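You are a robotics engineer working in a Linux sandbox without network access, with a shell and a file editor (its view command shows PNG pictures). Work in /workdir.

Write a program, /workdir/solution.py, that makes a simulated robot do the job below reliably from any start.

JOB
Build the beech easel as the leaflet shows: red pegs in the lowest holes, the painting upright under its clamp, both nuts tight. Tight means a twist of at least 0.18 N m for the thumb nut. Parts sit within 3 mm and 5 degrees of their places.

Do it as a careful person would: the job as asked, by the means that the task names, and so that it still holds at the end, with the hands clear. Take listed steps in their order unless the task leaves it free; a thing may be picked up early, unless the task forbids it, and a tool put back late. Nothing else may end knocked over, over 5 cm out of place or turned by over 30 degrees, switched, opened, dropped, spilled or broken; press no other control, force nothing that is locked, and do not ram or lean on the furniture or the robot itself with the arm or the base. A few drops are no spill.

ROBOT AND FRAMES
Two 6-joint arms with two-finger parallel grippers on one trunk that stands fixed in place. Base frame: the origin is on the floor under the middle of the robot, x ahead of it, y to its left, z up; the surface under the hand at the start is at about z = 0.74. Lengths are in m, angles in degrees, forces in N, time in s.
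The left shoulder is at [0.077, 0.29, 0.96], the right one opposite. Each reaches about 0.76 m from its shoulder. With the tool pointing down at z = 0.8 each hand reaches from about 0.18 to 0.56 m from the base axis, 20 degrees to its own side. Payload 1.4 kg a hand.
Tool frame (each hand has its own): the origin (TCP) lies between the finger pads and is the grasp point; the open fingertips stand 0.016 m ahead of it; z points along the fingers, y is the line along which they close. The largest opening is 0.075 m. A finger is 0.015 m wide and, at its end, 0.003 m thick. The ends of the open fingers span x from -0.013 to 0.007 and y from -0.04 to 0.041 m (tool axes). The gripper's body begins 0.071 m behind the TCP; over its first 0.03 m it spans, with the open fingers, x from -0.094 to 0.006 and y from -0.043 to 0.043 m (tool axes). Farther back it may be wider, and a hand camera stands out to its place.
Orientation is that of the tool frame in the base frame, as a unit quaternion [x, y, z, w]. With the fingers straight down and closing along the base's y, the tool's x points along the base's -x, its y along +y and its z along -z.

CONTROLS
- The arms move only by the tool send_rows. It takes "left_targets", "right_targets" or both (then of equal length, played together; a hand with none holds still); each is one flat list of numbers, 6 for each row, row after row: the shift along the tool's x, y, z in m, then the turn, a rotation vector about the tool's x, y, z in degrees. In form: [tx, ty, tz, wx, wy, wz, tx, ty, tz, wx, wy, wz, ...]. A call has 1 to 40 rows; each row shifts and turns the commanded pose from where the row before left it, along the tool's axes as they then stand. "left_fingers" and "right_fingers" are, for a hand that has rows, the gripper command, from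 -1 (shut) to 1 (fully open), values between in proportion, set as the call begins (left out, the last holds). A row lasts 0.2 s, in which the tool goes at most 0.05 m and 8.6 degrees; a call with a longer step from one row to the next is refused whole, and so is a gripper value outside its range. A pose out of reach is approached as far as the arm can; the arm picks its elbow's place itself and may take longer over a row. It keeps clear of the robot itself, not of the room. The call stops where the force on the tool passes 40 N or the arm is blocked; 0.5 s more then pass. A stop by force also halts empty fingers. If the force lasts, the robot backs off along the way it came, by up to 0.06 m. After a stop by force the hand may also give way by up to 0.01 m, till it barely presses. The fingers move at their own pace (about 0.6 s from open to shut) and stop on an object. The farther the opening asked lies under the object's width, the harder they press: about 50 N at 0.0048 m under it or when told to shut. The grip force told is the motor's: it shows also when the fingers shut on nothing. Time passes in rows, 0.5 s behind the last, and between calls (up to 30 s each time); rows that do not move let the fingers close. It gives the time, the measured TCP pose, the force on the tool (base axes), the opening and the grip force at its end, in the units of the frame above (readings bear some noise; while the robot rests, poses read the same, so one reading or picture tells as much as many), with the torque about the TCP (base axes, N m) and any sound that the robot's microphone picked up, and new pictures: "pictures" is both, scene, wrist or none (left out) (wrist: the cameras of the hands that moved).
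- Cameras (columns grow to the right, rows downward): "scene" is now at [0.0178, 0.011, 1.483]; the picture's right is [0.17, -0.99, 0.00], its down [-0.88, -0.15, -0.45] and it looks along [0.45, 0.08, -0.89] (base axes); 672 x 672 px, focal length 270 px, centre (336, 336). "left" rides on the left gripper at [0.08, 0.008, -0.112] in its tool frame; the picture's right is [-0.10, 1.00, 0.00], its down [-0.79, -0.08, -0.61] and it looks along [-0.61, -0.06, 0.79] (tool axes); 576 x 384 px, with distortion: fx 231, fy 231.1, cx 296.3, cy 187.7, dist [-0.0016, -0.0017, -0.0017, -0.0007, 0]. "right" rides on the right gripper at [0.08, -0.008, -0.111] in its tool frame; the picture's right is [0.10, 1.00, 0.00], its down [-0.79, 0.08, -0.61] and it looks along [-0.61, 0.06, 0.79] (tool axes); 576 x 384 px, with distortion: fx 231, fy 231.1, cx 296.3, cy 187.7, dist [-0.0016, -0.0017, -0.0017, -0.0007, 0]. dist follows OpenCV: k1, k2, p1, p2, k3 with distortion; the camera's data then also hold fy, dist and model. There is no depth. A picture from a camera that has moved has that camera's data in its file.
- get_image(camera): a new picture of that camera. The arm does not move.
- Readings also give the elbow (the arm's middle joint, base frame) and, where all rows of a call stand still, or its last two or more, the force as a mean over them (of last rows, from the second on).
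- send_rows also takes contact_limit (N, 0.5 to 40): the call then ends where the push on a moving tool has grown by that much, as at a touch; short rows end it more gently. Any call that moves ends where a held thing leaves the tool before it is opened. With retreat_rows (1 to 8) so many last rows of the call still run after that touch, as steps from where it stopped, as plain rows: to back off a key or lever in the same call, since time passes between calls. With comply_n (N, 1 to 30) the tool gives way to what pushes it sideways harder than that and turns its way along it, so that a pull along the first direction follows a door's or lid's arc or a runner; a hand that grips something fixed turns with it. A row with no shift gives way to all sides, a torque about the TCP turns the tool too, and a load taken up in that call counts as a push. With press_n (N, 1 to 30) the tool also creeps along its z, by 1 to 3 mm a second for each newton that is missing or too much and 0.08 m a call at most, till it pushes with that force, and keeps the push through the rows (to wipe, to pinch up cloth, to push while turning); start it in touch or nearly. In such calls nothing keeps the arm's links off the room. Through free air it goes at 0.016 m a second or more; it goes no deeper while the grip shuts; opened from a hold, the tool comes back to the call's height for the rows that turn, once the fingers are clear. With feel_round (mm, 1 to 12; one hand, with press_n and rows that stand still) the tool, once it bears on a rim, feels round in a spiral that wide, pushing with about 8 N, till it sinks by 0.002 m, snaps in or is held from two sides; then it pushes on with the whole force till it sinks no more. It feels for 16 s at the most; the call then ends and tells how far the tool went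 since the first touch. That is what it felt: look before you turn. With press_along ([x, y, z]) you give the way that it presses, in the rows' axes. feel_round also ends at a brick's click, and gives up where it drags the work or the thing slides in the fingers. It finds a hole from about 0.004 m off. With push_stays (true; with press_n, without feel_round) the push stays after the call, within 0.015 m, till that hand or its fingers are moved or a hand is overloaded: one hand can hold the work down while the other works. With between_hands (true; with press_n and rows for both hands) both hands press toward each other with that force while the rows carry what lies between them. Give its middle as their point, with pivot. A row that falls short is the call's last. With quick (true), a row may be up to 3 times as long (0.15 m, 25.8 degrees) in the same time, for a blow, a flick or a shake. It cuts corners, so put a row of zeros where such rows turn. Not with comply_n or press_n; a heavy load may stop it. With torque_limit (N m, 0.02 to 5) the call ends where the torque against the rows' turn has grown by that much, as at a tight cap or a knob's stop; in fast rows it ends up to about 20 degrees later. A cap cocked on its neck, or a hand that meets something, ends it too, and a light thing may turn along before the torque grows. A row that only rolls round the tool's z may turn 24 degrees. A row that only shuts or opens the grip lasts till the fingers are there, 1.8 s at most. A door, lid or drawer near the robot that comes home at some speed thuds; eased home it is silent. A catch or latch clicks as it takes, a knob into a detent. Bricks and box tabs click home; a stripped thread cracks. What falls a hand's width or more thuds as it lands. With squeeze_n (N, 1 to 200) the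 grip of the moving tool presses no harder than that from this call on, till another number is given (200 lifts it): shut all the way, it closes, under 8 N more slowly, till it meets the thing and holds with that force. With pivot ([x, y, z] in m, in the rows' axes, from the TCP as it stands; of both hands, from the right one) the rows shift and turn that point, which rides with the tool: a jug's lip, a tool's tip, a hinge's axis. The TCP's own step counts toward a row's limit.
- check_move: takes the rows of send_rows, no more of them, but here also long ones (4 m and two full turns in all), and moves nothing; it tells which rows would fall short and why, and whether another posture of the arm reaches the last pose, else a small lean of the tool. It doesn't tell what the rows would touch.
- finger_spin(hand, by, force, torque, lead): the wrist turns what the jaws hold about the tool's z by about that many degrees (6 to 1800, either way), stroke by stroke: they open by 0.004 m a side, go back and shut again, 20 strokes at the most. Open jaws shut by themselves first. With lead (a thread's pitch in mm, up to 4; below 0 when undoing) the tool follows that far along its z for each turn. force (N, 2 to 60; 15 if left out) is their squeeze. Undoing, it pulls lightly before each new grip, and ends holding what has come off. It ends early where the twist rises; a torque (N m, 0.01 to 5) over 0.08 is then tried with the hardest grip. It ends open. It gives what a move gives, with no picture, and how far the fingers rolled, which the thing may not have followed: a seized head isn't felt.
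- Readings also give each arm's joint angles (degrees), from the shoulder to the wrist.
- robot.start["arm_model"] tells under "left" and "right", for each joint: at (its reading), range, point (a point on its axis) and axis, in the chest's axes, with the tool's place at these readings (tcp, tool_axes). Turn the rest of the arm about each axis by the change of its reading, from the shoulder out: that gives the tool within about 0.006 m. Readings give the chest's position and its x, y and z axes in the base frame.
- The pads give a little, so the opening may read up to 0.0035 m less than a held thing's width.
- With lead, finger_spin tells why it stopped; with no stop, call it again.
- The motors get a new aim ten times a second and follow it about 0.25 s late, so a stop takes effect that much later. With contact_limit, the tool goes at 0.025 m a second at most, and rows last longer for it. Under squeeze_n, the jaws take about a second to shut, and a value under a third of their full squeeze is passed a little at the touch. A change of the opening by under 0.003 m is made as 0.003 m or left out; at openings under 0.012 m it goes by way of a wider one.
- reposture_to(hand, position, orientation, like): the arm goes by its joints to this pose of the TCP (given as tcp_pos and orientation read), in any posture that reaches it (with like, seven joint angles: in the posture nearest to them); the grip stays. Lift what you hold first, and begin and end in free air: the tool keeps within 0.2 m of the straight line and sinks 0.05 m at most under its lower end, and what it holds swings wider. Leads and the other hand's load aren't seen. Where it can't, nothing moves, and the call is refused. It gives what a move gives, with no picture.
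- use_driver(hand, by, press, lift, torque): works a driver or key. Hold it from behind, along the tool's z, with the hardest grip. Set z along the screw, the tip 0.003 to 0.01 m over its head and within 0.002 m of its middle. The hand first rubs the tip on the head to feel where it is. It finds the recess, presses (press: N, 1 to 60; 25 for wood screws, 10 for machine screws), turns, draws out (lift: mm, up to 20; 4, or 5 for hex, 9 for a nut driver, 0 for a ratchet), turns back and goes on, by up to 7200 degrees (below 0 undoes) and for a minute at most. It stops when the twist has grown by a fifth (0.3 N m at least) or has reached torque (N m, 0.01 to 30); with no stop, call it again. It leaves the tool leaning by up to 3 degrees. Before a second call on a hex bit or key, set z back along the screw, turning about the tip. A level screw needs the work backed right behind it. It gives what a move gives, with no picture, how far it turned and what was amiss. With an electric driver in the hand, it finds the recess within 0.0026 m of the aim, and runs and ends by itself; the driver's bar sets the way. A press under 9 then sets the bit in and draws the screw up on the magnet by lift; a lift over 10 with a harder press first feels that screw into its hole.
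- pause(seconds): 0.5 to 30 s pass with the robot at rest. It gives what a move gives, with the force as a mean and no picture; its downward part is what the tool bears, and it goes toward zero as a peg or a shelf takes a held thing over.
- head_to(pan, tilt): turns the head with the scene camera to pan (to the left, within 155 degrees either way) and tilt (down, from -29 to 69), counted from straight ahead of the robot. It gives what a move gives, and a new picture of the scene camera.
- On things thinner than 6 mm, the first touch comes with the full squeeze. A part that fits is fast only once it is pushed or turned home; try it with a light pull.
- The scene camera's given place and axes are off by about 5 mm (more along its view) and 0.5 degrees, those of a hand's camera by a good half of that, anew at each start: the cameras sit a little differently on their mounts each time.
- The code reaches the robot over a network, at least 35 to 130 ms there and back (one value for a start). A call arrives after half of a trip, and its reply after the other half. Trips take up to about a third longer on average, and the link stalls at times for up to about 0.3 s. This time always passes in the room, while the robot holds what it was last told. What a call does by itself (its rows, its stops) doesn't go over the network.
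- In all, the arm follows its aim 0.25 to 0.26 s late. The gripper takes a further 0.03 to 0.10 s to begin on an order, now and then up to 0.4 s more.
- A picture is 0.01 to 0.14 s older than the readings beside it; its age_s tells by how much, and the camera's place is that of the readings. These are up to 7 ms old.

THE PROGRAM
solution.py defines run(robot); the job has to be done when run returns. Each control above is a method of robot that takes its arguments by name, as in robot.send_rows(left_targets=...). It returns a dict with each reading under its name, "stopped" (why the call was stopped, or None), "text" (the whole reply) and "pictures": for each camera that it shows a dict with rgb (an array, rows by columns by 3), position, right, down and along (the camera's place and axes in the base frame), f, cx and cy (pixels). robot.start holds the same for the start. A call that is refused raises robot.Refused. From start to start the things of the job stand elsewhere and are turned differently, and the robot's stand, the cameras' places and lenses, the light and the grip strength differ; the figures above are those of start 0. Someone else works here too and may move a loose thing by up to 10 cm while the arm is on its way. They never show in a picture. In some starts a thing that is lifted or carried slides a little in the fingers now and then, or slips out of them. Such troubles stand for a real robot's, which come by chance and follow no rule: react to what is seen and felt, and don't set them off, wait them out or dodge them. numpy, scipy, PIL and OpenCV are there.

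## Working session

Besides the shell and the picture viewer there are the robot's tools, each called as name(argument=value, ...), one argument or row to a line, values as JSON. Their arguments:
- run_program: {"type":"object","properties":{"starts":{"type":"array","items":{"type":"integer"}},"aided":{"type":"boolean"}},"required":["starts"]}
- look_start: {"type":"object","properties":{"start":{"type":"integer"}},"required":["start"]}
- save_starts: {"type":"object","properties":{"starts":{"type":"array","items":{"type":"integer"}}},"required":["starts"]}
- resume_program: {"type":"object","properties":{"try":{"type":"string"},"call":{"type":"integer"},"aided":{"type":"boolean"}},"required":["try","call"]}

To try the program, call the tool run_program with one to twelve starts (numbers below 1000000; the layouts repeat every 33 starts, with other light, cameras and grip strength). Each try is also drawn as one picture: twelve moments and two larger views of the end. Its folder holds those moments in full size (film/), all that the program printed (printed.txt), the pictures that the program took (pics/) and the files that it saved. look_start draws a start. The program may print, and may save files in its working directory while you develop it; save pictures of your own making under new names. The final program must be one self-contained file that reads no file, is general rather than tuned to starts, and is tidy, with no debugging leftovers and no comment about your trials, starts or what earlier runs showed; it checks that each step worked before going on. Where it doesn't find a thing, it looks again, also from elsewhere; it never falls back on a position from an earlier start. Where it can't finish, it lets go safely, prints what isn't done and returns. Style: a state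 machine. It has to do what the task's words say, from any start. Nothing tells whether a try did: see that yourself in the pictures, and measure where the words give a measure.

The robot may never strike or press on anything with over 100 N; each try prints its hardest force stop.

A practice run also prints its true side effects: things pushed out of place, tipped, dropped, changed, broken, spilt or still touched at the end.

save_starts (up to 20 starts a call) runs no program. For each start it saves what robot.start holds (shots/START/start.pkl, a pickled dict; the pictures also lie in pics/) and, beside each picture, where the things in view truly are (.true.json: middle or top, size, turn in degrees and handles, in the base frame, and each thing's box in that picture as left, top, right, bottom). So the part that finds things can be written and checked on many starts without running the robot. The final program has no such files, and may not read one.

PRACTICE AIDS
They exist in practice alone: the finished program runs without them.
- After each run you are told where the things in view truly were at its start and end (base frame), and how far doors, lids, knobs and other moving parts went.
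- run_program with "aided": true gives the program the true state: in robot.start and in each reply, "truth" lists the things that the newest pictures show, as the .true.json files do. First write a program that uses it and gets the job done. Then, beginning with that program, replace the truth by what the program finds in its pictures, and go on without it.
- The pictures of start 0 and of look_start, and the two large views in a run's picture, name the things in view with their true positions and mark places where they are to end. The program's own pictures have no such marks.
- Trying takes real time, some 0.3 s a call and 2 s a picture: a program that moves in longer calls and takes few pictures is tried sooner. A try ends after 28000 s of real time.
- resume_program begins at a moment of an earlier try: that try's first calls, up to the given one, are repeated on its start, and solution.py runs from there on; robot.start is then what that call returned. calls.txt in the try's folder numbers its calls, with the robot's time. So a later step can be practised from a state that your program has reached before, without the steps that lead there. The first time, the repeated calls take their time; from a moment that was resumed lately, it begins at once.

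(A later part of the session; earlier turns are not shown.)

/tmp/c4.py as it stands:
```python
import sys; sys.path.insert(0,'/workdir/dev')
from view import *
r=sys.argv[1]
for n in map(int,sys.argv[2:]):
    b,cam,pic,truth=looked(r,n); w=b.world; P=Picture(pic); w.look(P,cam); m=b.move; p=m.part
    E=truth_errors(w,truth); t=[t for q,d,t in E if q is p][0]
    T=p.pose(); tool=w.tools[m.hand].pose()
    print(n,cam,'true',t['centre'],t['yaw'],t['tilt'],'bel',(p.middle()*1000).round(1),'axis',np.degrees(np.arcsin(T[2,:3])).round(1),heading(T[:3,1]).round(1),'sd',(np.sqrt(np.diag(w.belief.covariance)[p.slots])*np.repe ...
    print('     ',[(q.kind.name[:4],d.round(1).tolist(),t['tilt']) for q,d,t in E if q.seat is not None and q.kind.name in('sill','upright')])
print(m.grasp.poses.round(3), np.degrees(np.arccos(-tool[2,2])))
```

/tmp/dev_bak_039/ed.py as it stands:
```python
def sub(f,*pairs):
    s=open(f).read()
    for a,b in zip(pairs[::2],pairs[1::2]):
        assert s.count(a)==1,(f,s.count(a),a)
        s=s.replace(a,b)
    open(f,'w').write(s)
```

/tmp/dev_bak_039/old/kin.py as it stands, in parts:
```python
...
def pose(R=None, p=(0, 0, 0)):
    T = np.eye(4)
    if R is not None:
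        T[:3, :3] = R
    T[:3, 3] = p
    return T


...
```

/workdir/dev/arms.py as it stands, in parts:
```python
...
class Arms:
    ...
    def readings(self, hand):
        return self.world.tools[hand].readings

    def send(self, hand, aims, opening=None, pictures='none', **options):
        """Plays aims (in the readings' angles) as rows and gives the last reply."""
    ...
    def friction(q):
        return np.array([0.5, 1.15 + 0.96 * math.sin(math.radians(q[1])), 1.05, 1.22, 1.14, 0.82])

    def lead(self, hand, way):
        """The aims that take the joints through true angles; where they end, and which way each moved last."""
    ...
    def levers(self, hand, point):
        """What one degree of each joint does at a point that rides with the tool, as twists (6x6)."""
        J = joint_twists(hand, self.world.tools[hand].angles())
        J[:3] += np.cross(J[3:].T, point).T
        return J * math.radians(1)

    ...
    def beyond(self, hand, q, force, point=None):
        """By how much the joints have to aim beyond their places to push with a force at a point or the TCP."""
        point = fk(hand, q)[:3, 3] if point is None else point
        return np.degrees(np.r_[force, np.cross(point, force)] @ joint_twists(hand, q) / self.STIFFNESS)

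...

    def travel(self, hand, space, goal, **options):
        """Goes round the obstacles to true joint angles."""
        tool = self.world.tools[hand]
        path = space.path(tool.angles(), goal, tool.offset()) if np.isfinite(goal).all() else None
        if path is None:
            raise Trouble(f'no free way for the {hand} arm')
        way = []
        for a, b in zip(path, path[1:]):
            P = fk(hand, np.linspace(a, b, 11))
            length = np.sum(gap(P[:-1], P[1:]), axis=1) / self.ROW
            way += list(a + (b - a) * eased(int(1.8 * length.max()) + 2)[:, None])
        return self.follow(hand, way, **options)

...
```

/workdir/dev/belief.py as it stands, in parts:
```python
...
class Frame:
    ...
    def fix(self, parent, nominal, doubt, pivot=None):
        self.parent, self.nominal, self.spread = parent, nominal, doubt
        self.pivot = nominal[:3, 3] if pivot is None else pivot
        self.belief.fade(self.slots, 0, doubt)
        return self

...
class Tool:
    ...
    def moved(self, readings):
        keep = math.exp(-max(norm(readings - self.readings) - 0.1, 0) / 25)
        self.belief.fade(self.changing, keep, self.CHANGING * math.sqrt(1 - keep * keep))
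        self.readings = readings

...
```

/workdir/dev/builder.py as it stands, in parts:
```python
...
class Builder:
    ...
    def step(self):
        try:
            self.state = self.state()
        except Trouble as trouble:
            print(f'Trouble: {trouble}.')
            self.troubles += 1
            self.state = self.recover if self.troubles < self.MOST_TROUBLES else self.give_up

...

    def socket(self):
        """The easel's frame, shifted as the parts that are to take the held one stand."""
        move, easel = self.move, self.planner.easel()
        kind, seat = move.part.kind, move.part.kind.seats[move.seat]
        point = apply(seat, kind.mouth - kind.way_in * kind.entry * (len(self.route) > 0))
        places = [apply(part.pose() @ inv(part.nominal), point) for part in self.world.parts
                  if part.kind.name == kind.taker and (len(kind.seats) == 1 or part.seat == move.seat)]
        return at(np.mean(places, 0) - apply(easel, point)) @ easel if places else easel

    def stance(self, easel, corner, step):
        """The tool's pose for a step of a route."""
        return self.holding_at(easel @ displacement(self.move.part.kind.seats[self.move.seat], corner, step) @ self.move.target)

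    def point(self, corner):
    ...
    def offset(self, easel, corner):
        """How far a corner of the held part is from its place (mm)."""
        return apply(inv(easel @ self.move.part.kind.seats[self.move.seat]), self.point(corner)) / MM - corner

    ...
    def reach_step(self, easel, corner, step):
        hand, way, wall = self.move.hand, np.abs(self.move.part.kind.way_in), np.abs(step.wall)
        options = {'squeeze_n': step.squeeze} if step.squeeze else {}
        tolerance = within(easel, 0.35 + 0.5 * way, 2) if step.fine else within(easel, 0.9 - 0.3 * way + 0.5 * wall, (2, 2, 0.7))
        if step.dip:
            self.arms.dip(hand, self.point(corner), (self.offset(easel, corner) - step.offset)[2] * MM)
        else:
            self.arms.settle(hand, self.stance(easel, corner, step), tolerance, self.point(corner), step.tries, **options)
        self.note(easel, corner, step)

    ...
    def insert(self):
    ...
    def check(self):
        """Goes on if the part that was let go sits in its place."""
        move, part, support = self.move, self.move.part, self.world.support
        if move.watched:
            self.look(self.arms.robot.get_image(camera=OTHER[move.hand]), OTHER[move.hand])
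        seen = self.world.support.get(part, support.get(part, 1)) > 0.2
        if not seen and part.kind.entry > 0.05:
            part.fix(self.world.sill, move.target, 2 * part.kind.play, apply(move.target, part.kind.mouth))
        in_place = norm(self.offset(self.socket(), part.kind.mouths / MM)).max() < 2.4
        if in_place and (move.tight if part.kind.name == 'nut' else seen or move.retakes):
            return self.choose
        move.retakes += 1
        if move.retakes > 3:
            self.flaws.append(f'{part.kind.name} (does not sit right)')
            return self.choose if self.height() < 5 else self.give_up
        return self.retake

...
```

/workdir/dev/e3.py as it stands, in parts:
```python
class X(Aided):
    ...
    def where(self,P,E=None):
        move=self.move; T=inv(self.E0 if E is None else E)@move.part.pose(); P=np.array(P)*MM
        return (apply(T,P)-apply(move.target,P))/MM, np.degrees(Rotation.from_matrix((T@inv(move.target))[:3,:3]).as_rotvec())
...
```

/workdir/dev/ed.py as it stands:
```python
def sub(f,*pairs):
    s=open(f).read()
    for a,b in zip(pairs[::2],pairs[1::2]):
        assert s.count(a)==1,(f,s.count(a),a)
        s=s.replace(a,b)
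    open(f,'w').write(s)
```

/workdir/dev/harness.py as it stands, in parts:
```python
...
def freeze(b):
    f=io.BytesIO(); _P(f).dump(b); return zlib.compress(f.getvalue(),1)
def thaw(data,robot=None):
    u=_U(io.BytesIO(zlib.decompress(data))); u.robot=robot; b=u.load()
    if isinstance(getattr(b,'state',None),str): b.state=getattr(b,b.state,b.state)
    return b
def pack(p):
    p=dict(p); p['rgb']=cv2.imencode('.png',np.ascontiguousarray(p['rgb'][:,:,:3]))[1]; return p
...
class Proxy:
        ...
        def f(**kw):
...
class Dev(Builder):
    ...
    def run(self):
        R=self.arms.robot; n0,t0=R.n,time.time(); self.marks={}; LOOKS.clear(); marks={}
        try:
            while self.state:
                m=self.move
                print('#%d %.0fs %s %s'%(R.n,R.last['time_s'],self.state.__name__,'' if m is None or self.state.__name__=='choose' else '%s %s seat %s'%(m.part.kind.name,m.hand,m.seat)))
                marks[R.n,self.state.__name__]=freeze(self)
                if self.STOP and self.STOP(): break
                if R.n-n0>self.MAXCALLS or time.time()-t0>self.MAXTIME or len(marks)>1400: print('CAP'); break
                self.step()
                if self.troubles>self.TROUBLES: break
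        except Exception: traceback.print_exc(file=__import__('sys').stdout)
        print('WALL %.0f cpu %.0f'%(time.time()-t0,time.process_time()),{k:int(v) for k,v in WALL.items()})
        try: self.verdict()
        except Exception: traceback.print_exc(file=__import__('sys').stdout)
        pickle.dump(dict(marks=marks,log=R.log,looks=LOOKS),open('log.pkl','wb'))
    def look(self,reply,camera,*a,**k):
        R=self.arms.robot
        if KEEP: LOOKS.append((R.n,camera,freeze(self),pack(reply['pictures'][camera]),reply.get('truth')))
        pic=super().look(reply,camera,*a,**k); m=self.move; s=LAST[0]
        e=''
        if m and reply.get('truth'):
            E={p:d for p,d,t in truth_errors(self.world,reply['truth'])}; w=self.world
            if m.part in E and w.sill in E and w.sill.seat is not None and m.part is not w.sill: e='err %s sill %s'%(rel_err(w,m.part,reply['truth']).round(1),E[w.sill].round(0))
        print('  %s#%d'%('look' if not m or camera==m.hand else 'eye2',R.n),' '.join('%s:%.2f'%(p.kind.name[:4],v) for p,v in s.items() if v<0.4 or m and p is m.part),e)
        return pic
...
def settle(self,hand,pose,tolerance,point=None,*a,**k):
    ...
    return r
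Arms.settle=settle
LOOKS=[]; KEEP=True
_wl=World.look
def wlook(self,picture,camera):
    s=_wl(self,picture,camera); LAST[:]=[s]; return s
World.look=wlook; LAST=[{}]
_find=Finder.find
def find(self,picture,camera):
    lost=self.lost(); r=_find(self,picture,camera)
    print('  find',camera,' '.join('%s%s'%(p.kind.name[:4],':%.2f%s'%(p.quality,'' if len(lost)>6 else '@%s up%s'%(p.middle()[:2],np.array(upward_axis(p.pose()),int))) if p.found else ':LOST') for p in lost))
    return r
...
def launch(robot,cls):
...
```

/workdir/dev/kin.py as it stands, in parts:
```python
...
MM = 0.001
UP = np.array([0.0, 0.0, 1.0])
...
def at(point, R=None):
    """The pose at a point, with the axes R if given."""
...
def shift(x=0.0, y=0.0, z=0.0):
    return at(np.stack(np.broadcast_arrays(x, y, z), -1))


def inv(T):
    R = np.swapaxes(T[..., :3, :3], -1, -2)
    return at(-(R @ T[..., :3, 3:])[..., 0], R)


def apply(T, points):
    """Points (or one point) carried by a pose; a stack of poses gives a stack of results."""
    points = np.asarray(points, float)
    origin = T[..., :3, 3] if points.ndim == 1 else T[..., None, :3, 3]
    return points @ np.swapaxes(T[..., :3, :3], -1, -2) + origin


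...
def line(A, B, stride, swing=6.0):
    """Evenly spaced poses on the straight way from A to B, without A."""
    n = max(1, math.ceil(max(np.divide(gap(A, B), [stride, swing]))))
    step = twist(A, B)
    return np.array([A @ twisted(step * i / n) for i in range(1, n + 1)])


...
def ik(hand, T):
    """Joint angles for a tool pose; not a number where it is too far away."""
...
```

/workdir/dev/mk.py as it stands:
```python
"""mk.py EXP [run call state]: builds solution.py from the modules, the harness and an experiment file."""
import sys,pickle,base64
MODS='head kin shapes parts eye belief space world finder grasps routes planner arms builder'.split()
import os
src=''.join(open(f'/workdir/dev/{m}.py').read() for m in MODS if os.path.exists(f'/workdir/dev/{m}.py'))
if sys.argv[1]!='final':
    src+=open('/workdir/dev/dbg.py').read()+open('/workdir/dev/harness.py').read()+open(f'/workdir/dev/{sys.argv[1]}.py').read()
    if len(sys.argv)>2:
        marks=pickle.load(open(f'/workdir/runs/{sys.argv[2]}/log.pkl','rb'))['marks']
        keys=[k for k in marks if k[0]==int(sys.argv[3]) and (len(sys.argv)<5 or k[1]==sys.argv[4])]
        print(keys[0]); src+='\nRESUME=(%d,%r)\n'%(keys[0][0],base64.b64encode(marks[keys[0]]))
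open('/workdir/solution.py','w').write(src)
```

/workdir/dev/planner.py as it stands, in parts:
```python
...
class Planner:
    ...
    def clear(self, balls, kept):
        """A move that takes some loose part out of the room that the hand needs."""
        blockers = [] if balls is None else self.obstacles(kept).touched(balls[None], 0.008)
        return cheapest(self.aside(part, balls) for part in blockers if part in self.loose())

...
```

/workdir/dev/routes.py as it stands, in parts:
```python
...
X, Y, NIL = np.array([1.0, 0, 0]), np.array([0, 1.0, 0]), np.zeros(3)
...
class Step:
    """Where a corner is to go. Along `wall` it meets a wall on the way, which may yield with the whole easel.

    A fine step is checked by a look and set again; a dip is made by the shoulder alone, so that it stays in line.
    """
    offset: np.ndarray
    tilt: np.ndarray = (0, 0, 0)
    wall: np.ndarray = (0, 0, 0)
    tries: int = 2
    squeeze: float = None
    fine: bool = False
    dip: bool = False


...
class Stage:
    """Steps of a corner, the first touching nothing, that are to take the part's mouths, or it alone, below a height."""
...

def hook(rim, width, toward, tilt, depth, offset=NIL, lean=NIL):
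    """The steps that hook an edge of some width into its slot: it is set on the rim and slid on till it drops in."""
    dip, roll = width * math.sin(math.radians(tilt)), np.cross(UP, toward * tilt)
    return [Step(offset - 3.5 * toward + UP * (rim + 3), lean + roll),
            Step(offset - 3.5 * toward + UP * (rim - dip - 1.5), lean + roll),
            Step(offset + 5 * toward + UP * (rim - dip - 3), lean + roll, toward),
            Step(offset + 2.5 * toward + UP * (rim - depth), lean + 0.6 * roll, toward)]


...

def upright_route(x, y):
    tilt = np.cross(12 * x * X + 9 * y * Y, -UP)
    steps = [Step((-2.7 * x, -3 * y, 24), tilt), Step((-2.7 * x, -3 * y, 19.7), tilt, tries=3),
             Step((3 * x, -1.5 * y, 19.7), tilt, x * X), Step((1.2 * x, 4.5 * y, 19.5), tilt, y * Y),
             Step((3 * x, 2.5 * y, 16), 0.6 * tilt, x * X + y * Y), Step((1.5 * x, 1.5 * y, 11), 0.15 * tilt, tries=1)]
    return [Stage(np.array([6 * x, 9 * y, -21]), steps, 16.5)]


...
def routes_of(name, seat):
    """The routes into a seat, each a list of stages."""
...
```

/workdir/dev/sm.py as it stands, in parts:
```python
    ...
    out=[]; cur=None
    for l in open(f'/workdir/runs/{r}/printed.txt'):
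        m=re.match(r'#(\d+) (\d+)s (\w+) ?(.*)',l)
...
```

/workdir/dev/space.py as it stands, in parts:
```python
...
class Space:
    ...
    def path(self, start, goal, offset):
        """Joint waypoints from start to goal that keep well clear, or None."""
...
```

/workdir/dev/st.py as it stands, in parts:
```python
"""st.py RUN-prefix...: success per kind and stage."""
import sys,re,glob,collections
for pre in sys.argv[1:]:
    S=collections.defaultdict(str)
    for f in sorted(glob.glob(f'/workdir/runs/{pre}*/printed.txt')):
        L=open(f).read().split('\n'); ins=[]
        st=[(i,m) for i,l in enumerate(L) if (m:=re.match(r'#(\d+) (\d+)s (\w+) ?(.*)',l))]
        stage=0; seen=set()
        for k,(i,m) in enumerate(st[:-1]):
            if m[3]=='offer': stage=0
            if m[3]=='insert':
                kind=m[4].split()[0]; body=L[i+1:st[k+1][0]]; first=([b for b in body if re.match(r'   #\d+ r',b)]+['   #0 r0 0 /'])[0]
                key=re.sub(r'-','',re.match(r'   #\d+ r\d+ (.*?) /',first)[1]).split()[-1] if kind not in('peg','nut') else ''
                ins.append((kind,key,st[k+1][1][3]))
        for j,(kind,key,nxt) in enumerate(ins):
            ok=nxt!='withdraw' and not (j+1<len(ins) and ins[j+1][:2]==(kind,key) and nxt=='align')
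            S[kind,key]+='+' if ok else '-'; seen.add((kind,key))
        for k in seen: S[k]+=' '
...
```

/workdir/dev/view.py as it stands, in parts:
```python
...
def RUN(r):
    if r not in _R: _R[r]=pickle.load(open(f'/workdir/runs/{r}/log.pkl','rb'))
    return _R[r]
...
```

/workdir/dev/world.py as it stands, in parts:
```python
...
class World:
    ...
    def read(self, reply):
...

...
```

```bash
cd /workdir/dev; cp /tmp/v.py v.py; cp /tmp/c4.py c4.py; python3 - <<'E'
from ed import sub
sub('harness.py',
"        R=self.arms.robot; n0,t0=R.n,time.time(); self.marks={}; LOOKS.clear(); marks={}\n        try:",
"        import sys\n        R=self.arms.robot; n0,t0=R.n,time.time(); steps=0; OUT[:]=[open('log.stream','wb')]; screen=sys.stdout; sys.stdout=open('out.txt','w')\n        try:",
"                marks[R.n,self.state.__name__]=freeze(self)\n","                keep('marks',(R.n,self.state.__name__),freeze(self)); steps+=1\n",
"len(marks)>1400","steps>self.MOST_STEPS",
"        pickle.dump(dict(marks=marks,log=R.log,looks=LOOKS),open('log.pkl','wb'))\n",
"        for l in R.log: keep('log',None,l)\n        OUT[0].close(); sys.stdout.close(); sys.stdout=screen\n        print(*[l[:300] for l in open('out.txt').read().split('\\n') if l.startswith(('Trouble','VERDICT','WALL','CAP','Done','Not done','Traceback'))][-8:],sep='\\n')\n",
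"LOOKS.append((R.n,camera,freeze(self),pack(reply['pictures'][camera]),reply.get('truth')))","keep('looks',None,(R.n,camera,freeze(self),pack(reply['pictures'][camera]),reply.get('truth')))",
"LOOKS=[]; KEEP=True","""OUT=[]; KEEP=True
def keep(kind,key,value): pickle.dump((kind,key,value),OUT[0])
def load(r):
    d=f'/workdir/runs/{r}/'
    if os.path.exists(d+'log.pkl'): return pickle.load(open(d+'log.pkl','rb'))
    out=dict(marks={},looks=[],log=[]); f=open(d+'log.stream','rb')
    while f.peek(1):
        kind,key,value=pickle.load(f)
        if key is None: out[kind].append(value)
        else: out[kind][key]=value
    return out""")
sub('view.py',"_R[r]=pickle.load(open(f'/workdir/runs/{r}/log.pkl','rb'))","_R[r]=load(r)")
sub('mk.py',"marks=pickle.load(open(f'/workdir/runs/{sys.argv[2]}/log.pkl','rb'))['marks']","from view import RUN; marks=RUN(sys.argv[2])['marks']")
sub('sm.py',"open(f'/workdir/runs/{r}/printed.txt')","open(f'/workdir/runs/{r}/out.txt')")
sub('st.py',"*/printed.txt","*/out.txt")
sub('show.sh',"printed.txt","out.txt")

sub('routes.py',
'''    A fine step is checked by a look and set again; a dip is made by the shoulder alone, so that it stays in line.
''','''    A fine step is checked by a look and set again; a dip is made by the shoulder alone, so that it stays in line.
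    With `press` (N) the part bears on a rim and is wiped along it to the wall.
''',
"    squeeze: float = None\n","    press: float = 0.0\n")
s=open('routes.py').read()
a=s.index('def hook('); b=s.index('def upright_route')
s=s[:a]+'''def hook(rim, width, toward, tilt, offset=NIL, lean=NIL, press=2.5, pull=2.5):
    """The steps that set the high edge of a tilted joint on the rim and wipe it on till it drops in at the wall."""
    dip, roll = width * abs(math.sin(math.radians(tilt))), np.cross(UP, toward * tilt)
    return [Step(offset - 4.5 * toward + UP * (rim + dip + 2), lean + roll),
            Step(offset + pull * toward + UP * (rim - 0.5), lean + roll, toward, press=press),
            Step(offset + toward + UP * (rim - 6), lean + 0.5 * roll, toward, tries=1)]


def foot_route(side):
    across = hook(28, 24, side * X, 8, 6 * Y, -9 * X) + [Step((0, 5.5, 20), -8 * X, tries=1)]
    along = hook(13.9, 29, -Y, -8)
    return [Stage(np.array([-12 * side, 38.7, 0]), across, 23.5), Stage(np.array([0, 38.7, 0]), along, 10.5)]


def rail_route(side):
    near = hook(24.5, 25, side * X, -7, -6 * Y)[:2] + [Step((side, -6, 19), -6.5 * side * Y, side * X, tries=1)]
    far = [Step((-4.5 * side, -6, 30.5), -6 * side * Y), Step((-4.5 * side, -6, 26), -5 * side * Y, tries=1),
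           Step((3 * side, -6, 24), -5 * side * Y, side * X, press=1.5),
           Step((side, -6, 18), -side * Y, side * X, tries=1), Step((0, -6, 13), 1.5 * side * Y, tries=1)]
    back = hook(12.2, 16, Y, 10, pull=4) + [Step((0, 0.5, 3), tries=1)]
    return [Stage(np.array([-43.4 * side, 0, 0]), near, 22.5, alone=True),
            Stage(np.array([68.6 * side, 0, 0]), far, 21.5, alone=True), Stage(np.array([0, -8, 12.3]), back, 8)]


'''+s[b:]
open('routes.py','w').write(s)

sub('arms.py','''    def travel(self''','''    def wipe(self, hand, way, point, press, along, arrived):
        """Goes a way while bearing on a rim, pushes along it ever harder till it has arrived, and sinks the shoulder."""
        q, down = way[-1], -np.sign(self.levers(hand, point)[2, 1])
        bearing = self.beyond(hand, q, press, point)
        self.send(hand, self.lead(hand, way)[0] + bearing * np.minimum(np.arange(len(way)) / 4, 1)[:, None])
        for _ in range(9):
            if arrived():
                break
            self.send(hand, [self.aim[hand] + self.beyond(hand, q, 0.8 * along, point)])
        sunk = self.readings(hand) + self.SAG + bearing + down * (self.friction(q) + 0.3)
        self.send(hand, np.linspace(self.aim[hand], np.where(np.arange(6) == 1, sunk, self.aim[hand]), 4)[1:])

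    def travel(self''')
sub('builder.py',
'''        options = {'squeeze_n': step.squeeze} if step.squeeze else {}
''','',
'''        if step.dip:
            self.arms.dip(hand, self.point(corner), (self.offset(easel, corner) - step.offset)[2] * MM)
        else:
            self.arms.settle(hand, self.stance(easel, corner, step), tolerance, self.point(corner), step.tries, **options)
''','''        pose, now, above = self.stance(easel, corner, step), self.world.tools[hand].pose(), (self.offset(easel, corner) - step.offset)[2] * MM
        if step.dip:
            self.arms.dip(hand, self.point(corner), above)
        elif step.press:
            way = ik(hand, np.vstack([line(now, shift(z=-above) @ now, 0.0015), line(shift(z=-above) @ now, pose, 0.0015)]))
            self.arms.wipe(hand, way, self.point(corner), -step.press * UP, easel[:3, :3] @ step.wall,
                           lambda: (self.offset(easel, corner) - step.offset) @ step.wall > -0.5)
        else:
            self.arms.settle(hand, pose, tolerance, self.point(corner), step.tries)
''',
'''        """The easel's frame, shifted as the parts that are to take the held one stand."""
        move, easel = self.move, self.planner.easel()
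        kind, seat = move.part.kind, move.part.kind.seats[move.seat]
        point = apply(seat, kind.mouth - kind.way_in * kind.entry * (len(self.route) > 0))
        places = [apply(part.pose() @ inv(part.nominal), point) for part in self.world.parts
                  if part.kind.name == kind.taker and (len(kind.seats) == 1 or part.seat == move.seat)]
''','''        """The easel's frame, shifted as the parts that are to take the held one, or its next corner, stand."""
        move, easel = self.move, self.planner.easel()
        kind, seat = move.part.kind, move.part.kind.seats[move.seat]
        point = apply(seat, kind.mouth - kind.way_in * kind.entry * (len(self.route) > 0))
        side = int(self.route[0].corner[0] > 0) if self.route and self.route[0].alone else move.seat if len(kind.seats) > 1 else None
        places = [apply(part.pose() @ inv(part.nominal), point) for part in self.world.parts
                  if part.kind.name == kind.taker and side in (None, part.seat)]
''')
# debug: trace of the wipe
sub('harness.py',"Arms.settle=settle\n","""Arms.settle=settle
_wipe=Arms.wipe
def wipe(self,hand,way,point,press,along,arrived):
    t=self.world.tools[hand]; P=inv(t.pose())@at(point); out=[]
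    def note():
        d=((t.pose()@P)[:3,3]-point)*1000; F=np.array(self.robot.last[hand+'_wrist_force']); out.append('%.1f,%.1f(%.0f,%.0f)'%(d@along,d[2],-F@along,F[2]))
    def arr(): note(); return arrived()
    _wipe(self,hand,way,point,press,along,arr); note(); print('      wipe',' '.join(out))
Arms.wipe=wipe
""")
E
grep -n "squeeze" builder.py | head; grep -n "def line" -A8 kin.py; cat e11.py
```

```text
180:        self.arms.grip(hand, 0.0, squeeze_n=part.kind.squeeze)
348:        self.watch(self.arms.grip(hand, 0.0, squeeze_n=self.move.part.kind.squeeze, pictures='wrist'))
419:        self.arms.grip(hand, 0.0, squeeze_n=60 if late else 12)
83:def line(A, B, stride, swing=6.0):
84-    """Evenly spaced poses on the straight way from A to B, without A."""
85-    n = max(1, math.ceil(max(np.divide(gap(A, B), [stride, swing]))))
86-    step = twist(A, B)
87-    return np.array([A @ twisted(step * i / n) for i in range(1, n + 1)])
88-
89-
90-def about(point, T):
91-    """The motion T done about a point rather than about the origin."""
class E(Dev):
    TROUBLES=3; MAXTIME=1500; MAXCALLS=500
    def STOP(self): return self.state.__name__=='choose' and not self.planner.open_seats(KINDS['dipper rail'])
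def run(robot):
    t=time.time(); launch(robot,E); print('CLOCK',time.strftime('%H:%M:%S',time.gmtime(t)),time.strftime('%H:%M:%S',time.gmtime()),os.cpu_count())
```

```bash
cd /workdir/dev; python3 - <<'E'
from ed import sub
s=open('builder.py').read()
a=s.index('    def socket(self):'); b=s.index('    def stance(')
s=s[:a]+'''    def socket(self):
        """The easel's frame, shifted as the parts that are to take the held one, or its next corner, stand."""
        move, easel, kind = self.move, self.planner.easel(), self.move.part.kind
        points = apply(kind.seats[move.seat], kind.mouths - kind.way_in * kind.entry * (len(self.route) > 0))
        if self.route and self.route[0].alone:
            points = points[points[:, 0] * self.route[0].corner[0] > 0]
        takers, shifts = [part for part in self.world.parts if part.kind.name == kind.taker], []
        for point in points if takers else ():
            taker = min(takers, key=lambda part: abs(part.nominal[0, 3] - point[0]))
            shifts.append(apply(taker.pose() @ inv(taker.nominal), point) - apply(easel, point))
        return at(np.mean(shifts, 0)) @ easel if shifts else easel

'''+s[b:]
open('builder.py','w').write(s)
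sub('builder.py','''        if in_place and (move.tight if part.kind.name == 'nut' else seen or move.retakes):
            return self.choose
''','''        if in_place and (move.tight if part.kind.name == 'nut' else seen or move.retakes):
            if part.nominal is not move.target:
                part.fix(self.world.sill, move.target, part.kind.play, apply(move.target, part.kind.mouth))
            return self.choose
''')
E
cat > e11.py <<'E'
class E(Dev):
    TROUBLES=1; MAXTIME=1700; MAXCALLS=600
def run(robot): launch(robot,E)
E
cat > /tmp/t1.py <<'E'
import os,sys; sys.path.insert(0,'/workdir/dev')
os.chdir('/workdir/dev')
from view import *
R=RUN('040_start13')
class Fake:
    Refused=KeyError; n=0
    def __init__(s,b): s.b=b; s.last=[l[3] for l in R['log'] if 'left_wrist_force' in l[3]][0]
    def send_rows(s,**kw): print('   rows',len(kw.get('right_targets',kw.get('left_targets')))//6,np.reshape(kw.get('right_targets',kw.get('left_targets')),(-1,6)).sum(0)*[1000,1000,1000,1,1,1]); return dict(stopped=None,text='')
for k in R['marks']:
    if k[1]=='insert' and k[0]==262:
        b=thaw(R['marks'][k]); b.route=list(routes_of('dipper rail',0)[1]); f=Fake(b); b.arms.robot=f
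        w=b.world; w.read=lambda r: w.tools['right'].moved(b.arms.aim['right']-b.arms.SAG)
        for st in list(b.route):
            print(b.socket()[:3,3]-b.planner.easel()[:3,3])
            for s in st.steps: b.reach_step(b.socket(),st.corner,s)
            b.route=b.route[1:]
E
python3 /tmp/t1.py | cut -c1-150
```

```text
[0.    0.    0.001]
   rows 7 [ 2.456  0.058  4.118 -0.541  0.561  0.079]
   #0 r1 4.5 -6 29.5 / 0 7 0  at 4.4 -6.2 29.4 / -0.8 6.9 0.1  F 0 -1 0
   rows 9 [-5.036 -5.641 10.771  1.95   0.516  0.123]
   rows 3 [ 6.71   4.518  4.778 -1.302  1.303  0.596]
      wipe 9.2,-7.9(0,0) 4.7,-15.3(0,0)
   #0 r1 -2.5 -6 24 / 0 7 0  at -0.3 -5.1 14.1 / -0.5 5.1 -0.8  F 0 -1 0
   rows 6 [-2.516  1.115 -4.351 -0.215 -0.518 -0.77 ]
   #0 r1 -1 -6 19 / 0 6.5 0  at -1 -6.1 18.9 / -0.4 5.6 -0  F 0 -1 0
[-0.001 -0.001  0.   ]
   rows 8 [ 6.104 -0.158 -2.816 -1.288 -0.442  0.509]
   #0 r1 4.5 -6 30.5 / 0 6 0  at 4.3 -6.1 30.6 / -1.7 6 0  F 0 -1 0
   rows 8 [-0.07   0.348  0.73   1.289  1.839 -0.553]
   #0 r1 4.5 -6 26 / 0 5 0  at 4.5 -5.9 26.2 / -0.4 4.1 -0  F 0 -1 0
   rows 7 [ 5.296  7.854 11.88  -0.418  0.803  0.791]
   rows 1 [-4.188 -0.793  0.283 -0.034 -0.883 -0.331]
   rows 1 [-4.191 -0.786  0.293 -0.038 -0.882 -0.337]
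   rows 3 [ 6.725  4.513  4.526 -1.263  1.293  0.587]
      wipe -0.3,-14.9(0,0) 4.0,-11.8(0,0) 8.2,-8.7(0,0) 3.5,-18.1(0,0)
   #0 r1 -3 -6 24 / 0 5 0  at 1 -17.6 8.1 / -2.3 3.7 0  F 0 -1 0
   rows 10 [ -8.905 -10.637 -12.279   2.084   2.751  -0.987]
   #0 r1 -1 -6 18 / 0 1 0  at -1 -6.1 17.9 / 0 1 0.1  F 0 -1 0
   rows 9 [ 0.426  1.285  0.159  1.671  2.192 -0.416]
   #0 r1 0 -6 13 / -0 -1.5 -0  at 0.5 -6.2 13.5 / 1.7 -1.2 -0.2  F 0 -1 0
[-0.    -0.     0.001]
   rows 13 [ -0.886  -5.091  -0.044 -11.154  -1.443   3.865]
   #0 r1 0 -4.5 17 / -10 0 0  at 0 -4.6 16.8 / -10 -0 0  F 0 -1 0
   rows 10 [ 7.42  -7.501  6.811 -1.654  1.204  0.412]
   rows 1 [-0.914 -4.449 -1.189  0.956 -0.075 -0.183]
   rows 3 [ 7.282  4.244  7.467 -1.597  1.334  0.799]
      wipe 5.6,-10.7(1,0) 10.6,-10.3(1,0) 4.4,-19.4(1,0)
   #0 r1 0 4 11.7 / -10 0 0  at 9.1 -0.2 -2.5 / -12.4 -2.5 -0  F 0 -1 0
   rows 10 [-10.645   1.95   -5.588   7.025  -2.48   -2.667]
   #0 r1 0 1 6.2 / -5 0 0  at 0 1 6.2 / -5 -0 0  F 0 -1 0
   rows 8 [ 0.828  1.993  1.975  4.707  0.027 -1.81 ]
   #0 r1 0 0.5 3 / 0 0 0  at 0 0.5 3 / 0 -0 0  F 0 -1 0
```

```bash
cd /workdir/dev; python3 - <<'E'
from ed import sub
s=open('arms.py').read()
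a=s.index('    def wipe('); b=s.index('    def travel(')
s=s[:a]+'''    def wipe(self, hand, way, point, press, along, beyond_goal):
        """Goes a way while bearing on a rim, then pushes along it ever harder until the point is at its goal.

        If the point has not dropped by then, the shoulder sinks while the other joints keep pushing.
        """
        q, down = way[-1], -np.sign(self.levers(hand, point)[2, 1])
        bearing = self.beyond(hand, q, -press * UP, point)
        self.send(hand, self.lead(hand, way)[0] + bearing * np.minimum(np.arange(len(way)) / 4, 1)[:, None])
        for _ in range(9):
            if beyond_goal() @ along > -0.5 * MM:
                break
            self.send(hand, [self.aim[hand] + self.beyond(hand, q, 0.8 * along, point)])
        if beyond_goal()[2] > -2.5 * MM:
            sunk = self.readings(hand) + self.SAG + bearing + down * (self.friction(q) + 0.2)
            self.send(hand, np.linspace(self.aim[hand], np.where(np.arange(6) == 1, sunk, self.aim[hand]), 4)[1:])

'''+s[b:]
open('arms.py','w').write(s)
sub('builder.py','''            self.arms.wipe(hand, way, self.point(corner), -step.press * UP, easel[:3, :3] @ step.wall,
                           lambda: (self.offset(easel, corner) - step.offset) @ step.wall > -0.5)
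''','''            self.arms.wipe(hand, way, self.point(corner), step.press, easel[:3, :3] @ step.wall,
                           lambda: easel[:3, :3] @ (self.offset(easel, corner) - step.offset) * MM)
''')
E
python3 /tmp/t1.py | cut -c1-150 | head -8; cd ..; rm -rf runs/0[0-2]*/pics runs/03[0-8]*/pics runs/040*/pics; python3 dev/mk.py e11
```

```text
[0.    0.    0.001]
   rows 7 [ 2.456  0.058  4.118 -0.541  0.561  0.079]
   #0 r1 4.5 -6 29.5 / 0 7 0  at 4.4 -6.2 29.4 / -0.8 6.9 0.1  F 0 -1 0
   rows 9 [-5.036 -5.641 10.771  1.95   0.516  0.123]
      wipe 9.2,-7.9(0,0) 9.2,-7.9(0,0) 9.2,-7.9(0,0)
   #0 r1 -2.5 -6 24 / 0 7 0  at -4.8 -0 21.4 / 0.9 6.4 -0.7  F 0 -1 0
   rows 6 [ 3.749  5.948 -0.354 -0.635  1.949 -0.745]
   #0 r1 -1 -6 19 / 0 6.5 0  at -0.4 -6.1 19.7 / 0.6 4.4 0.1  F 0 -1 0
```

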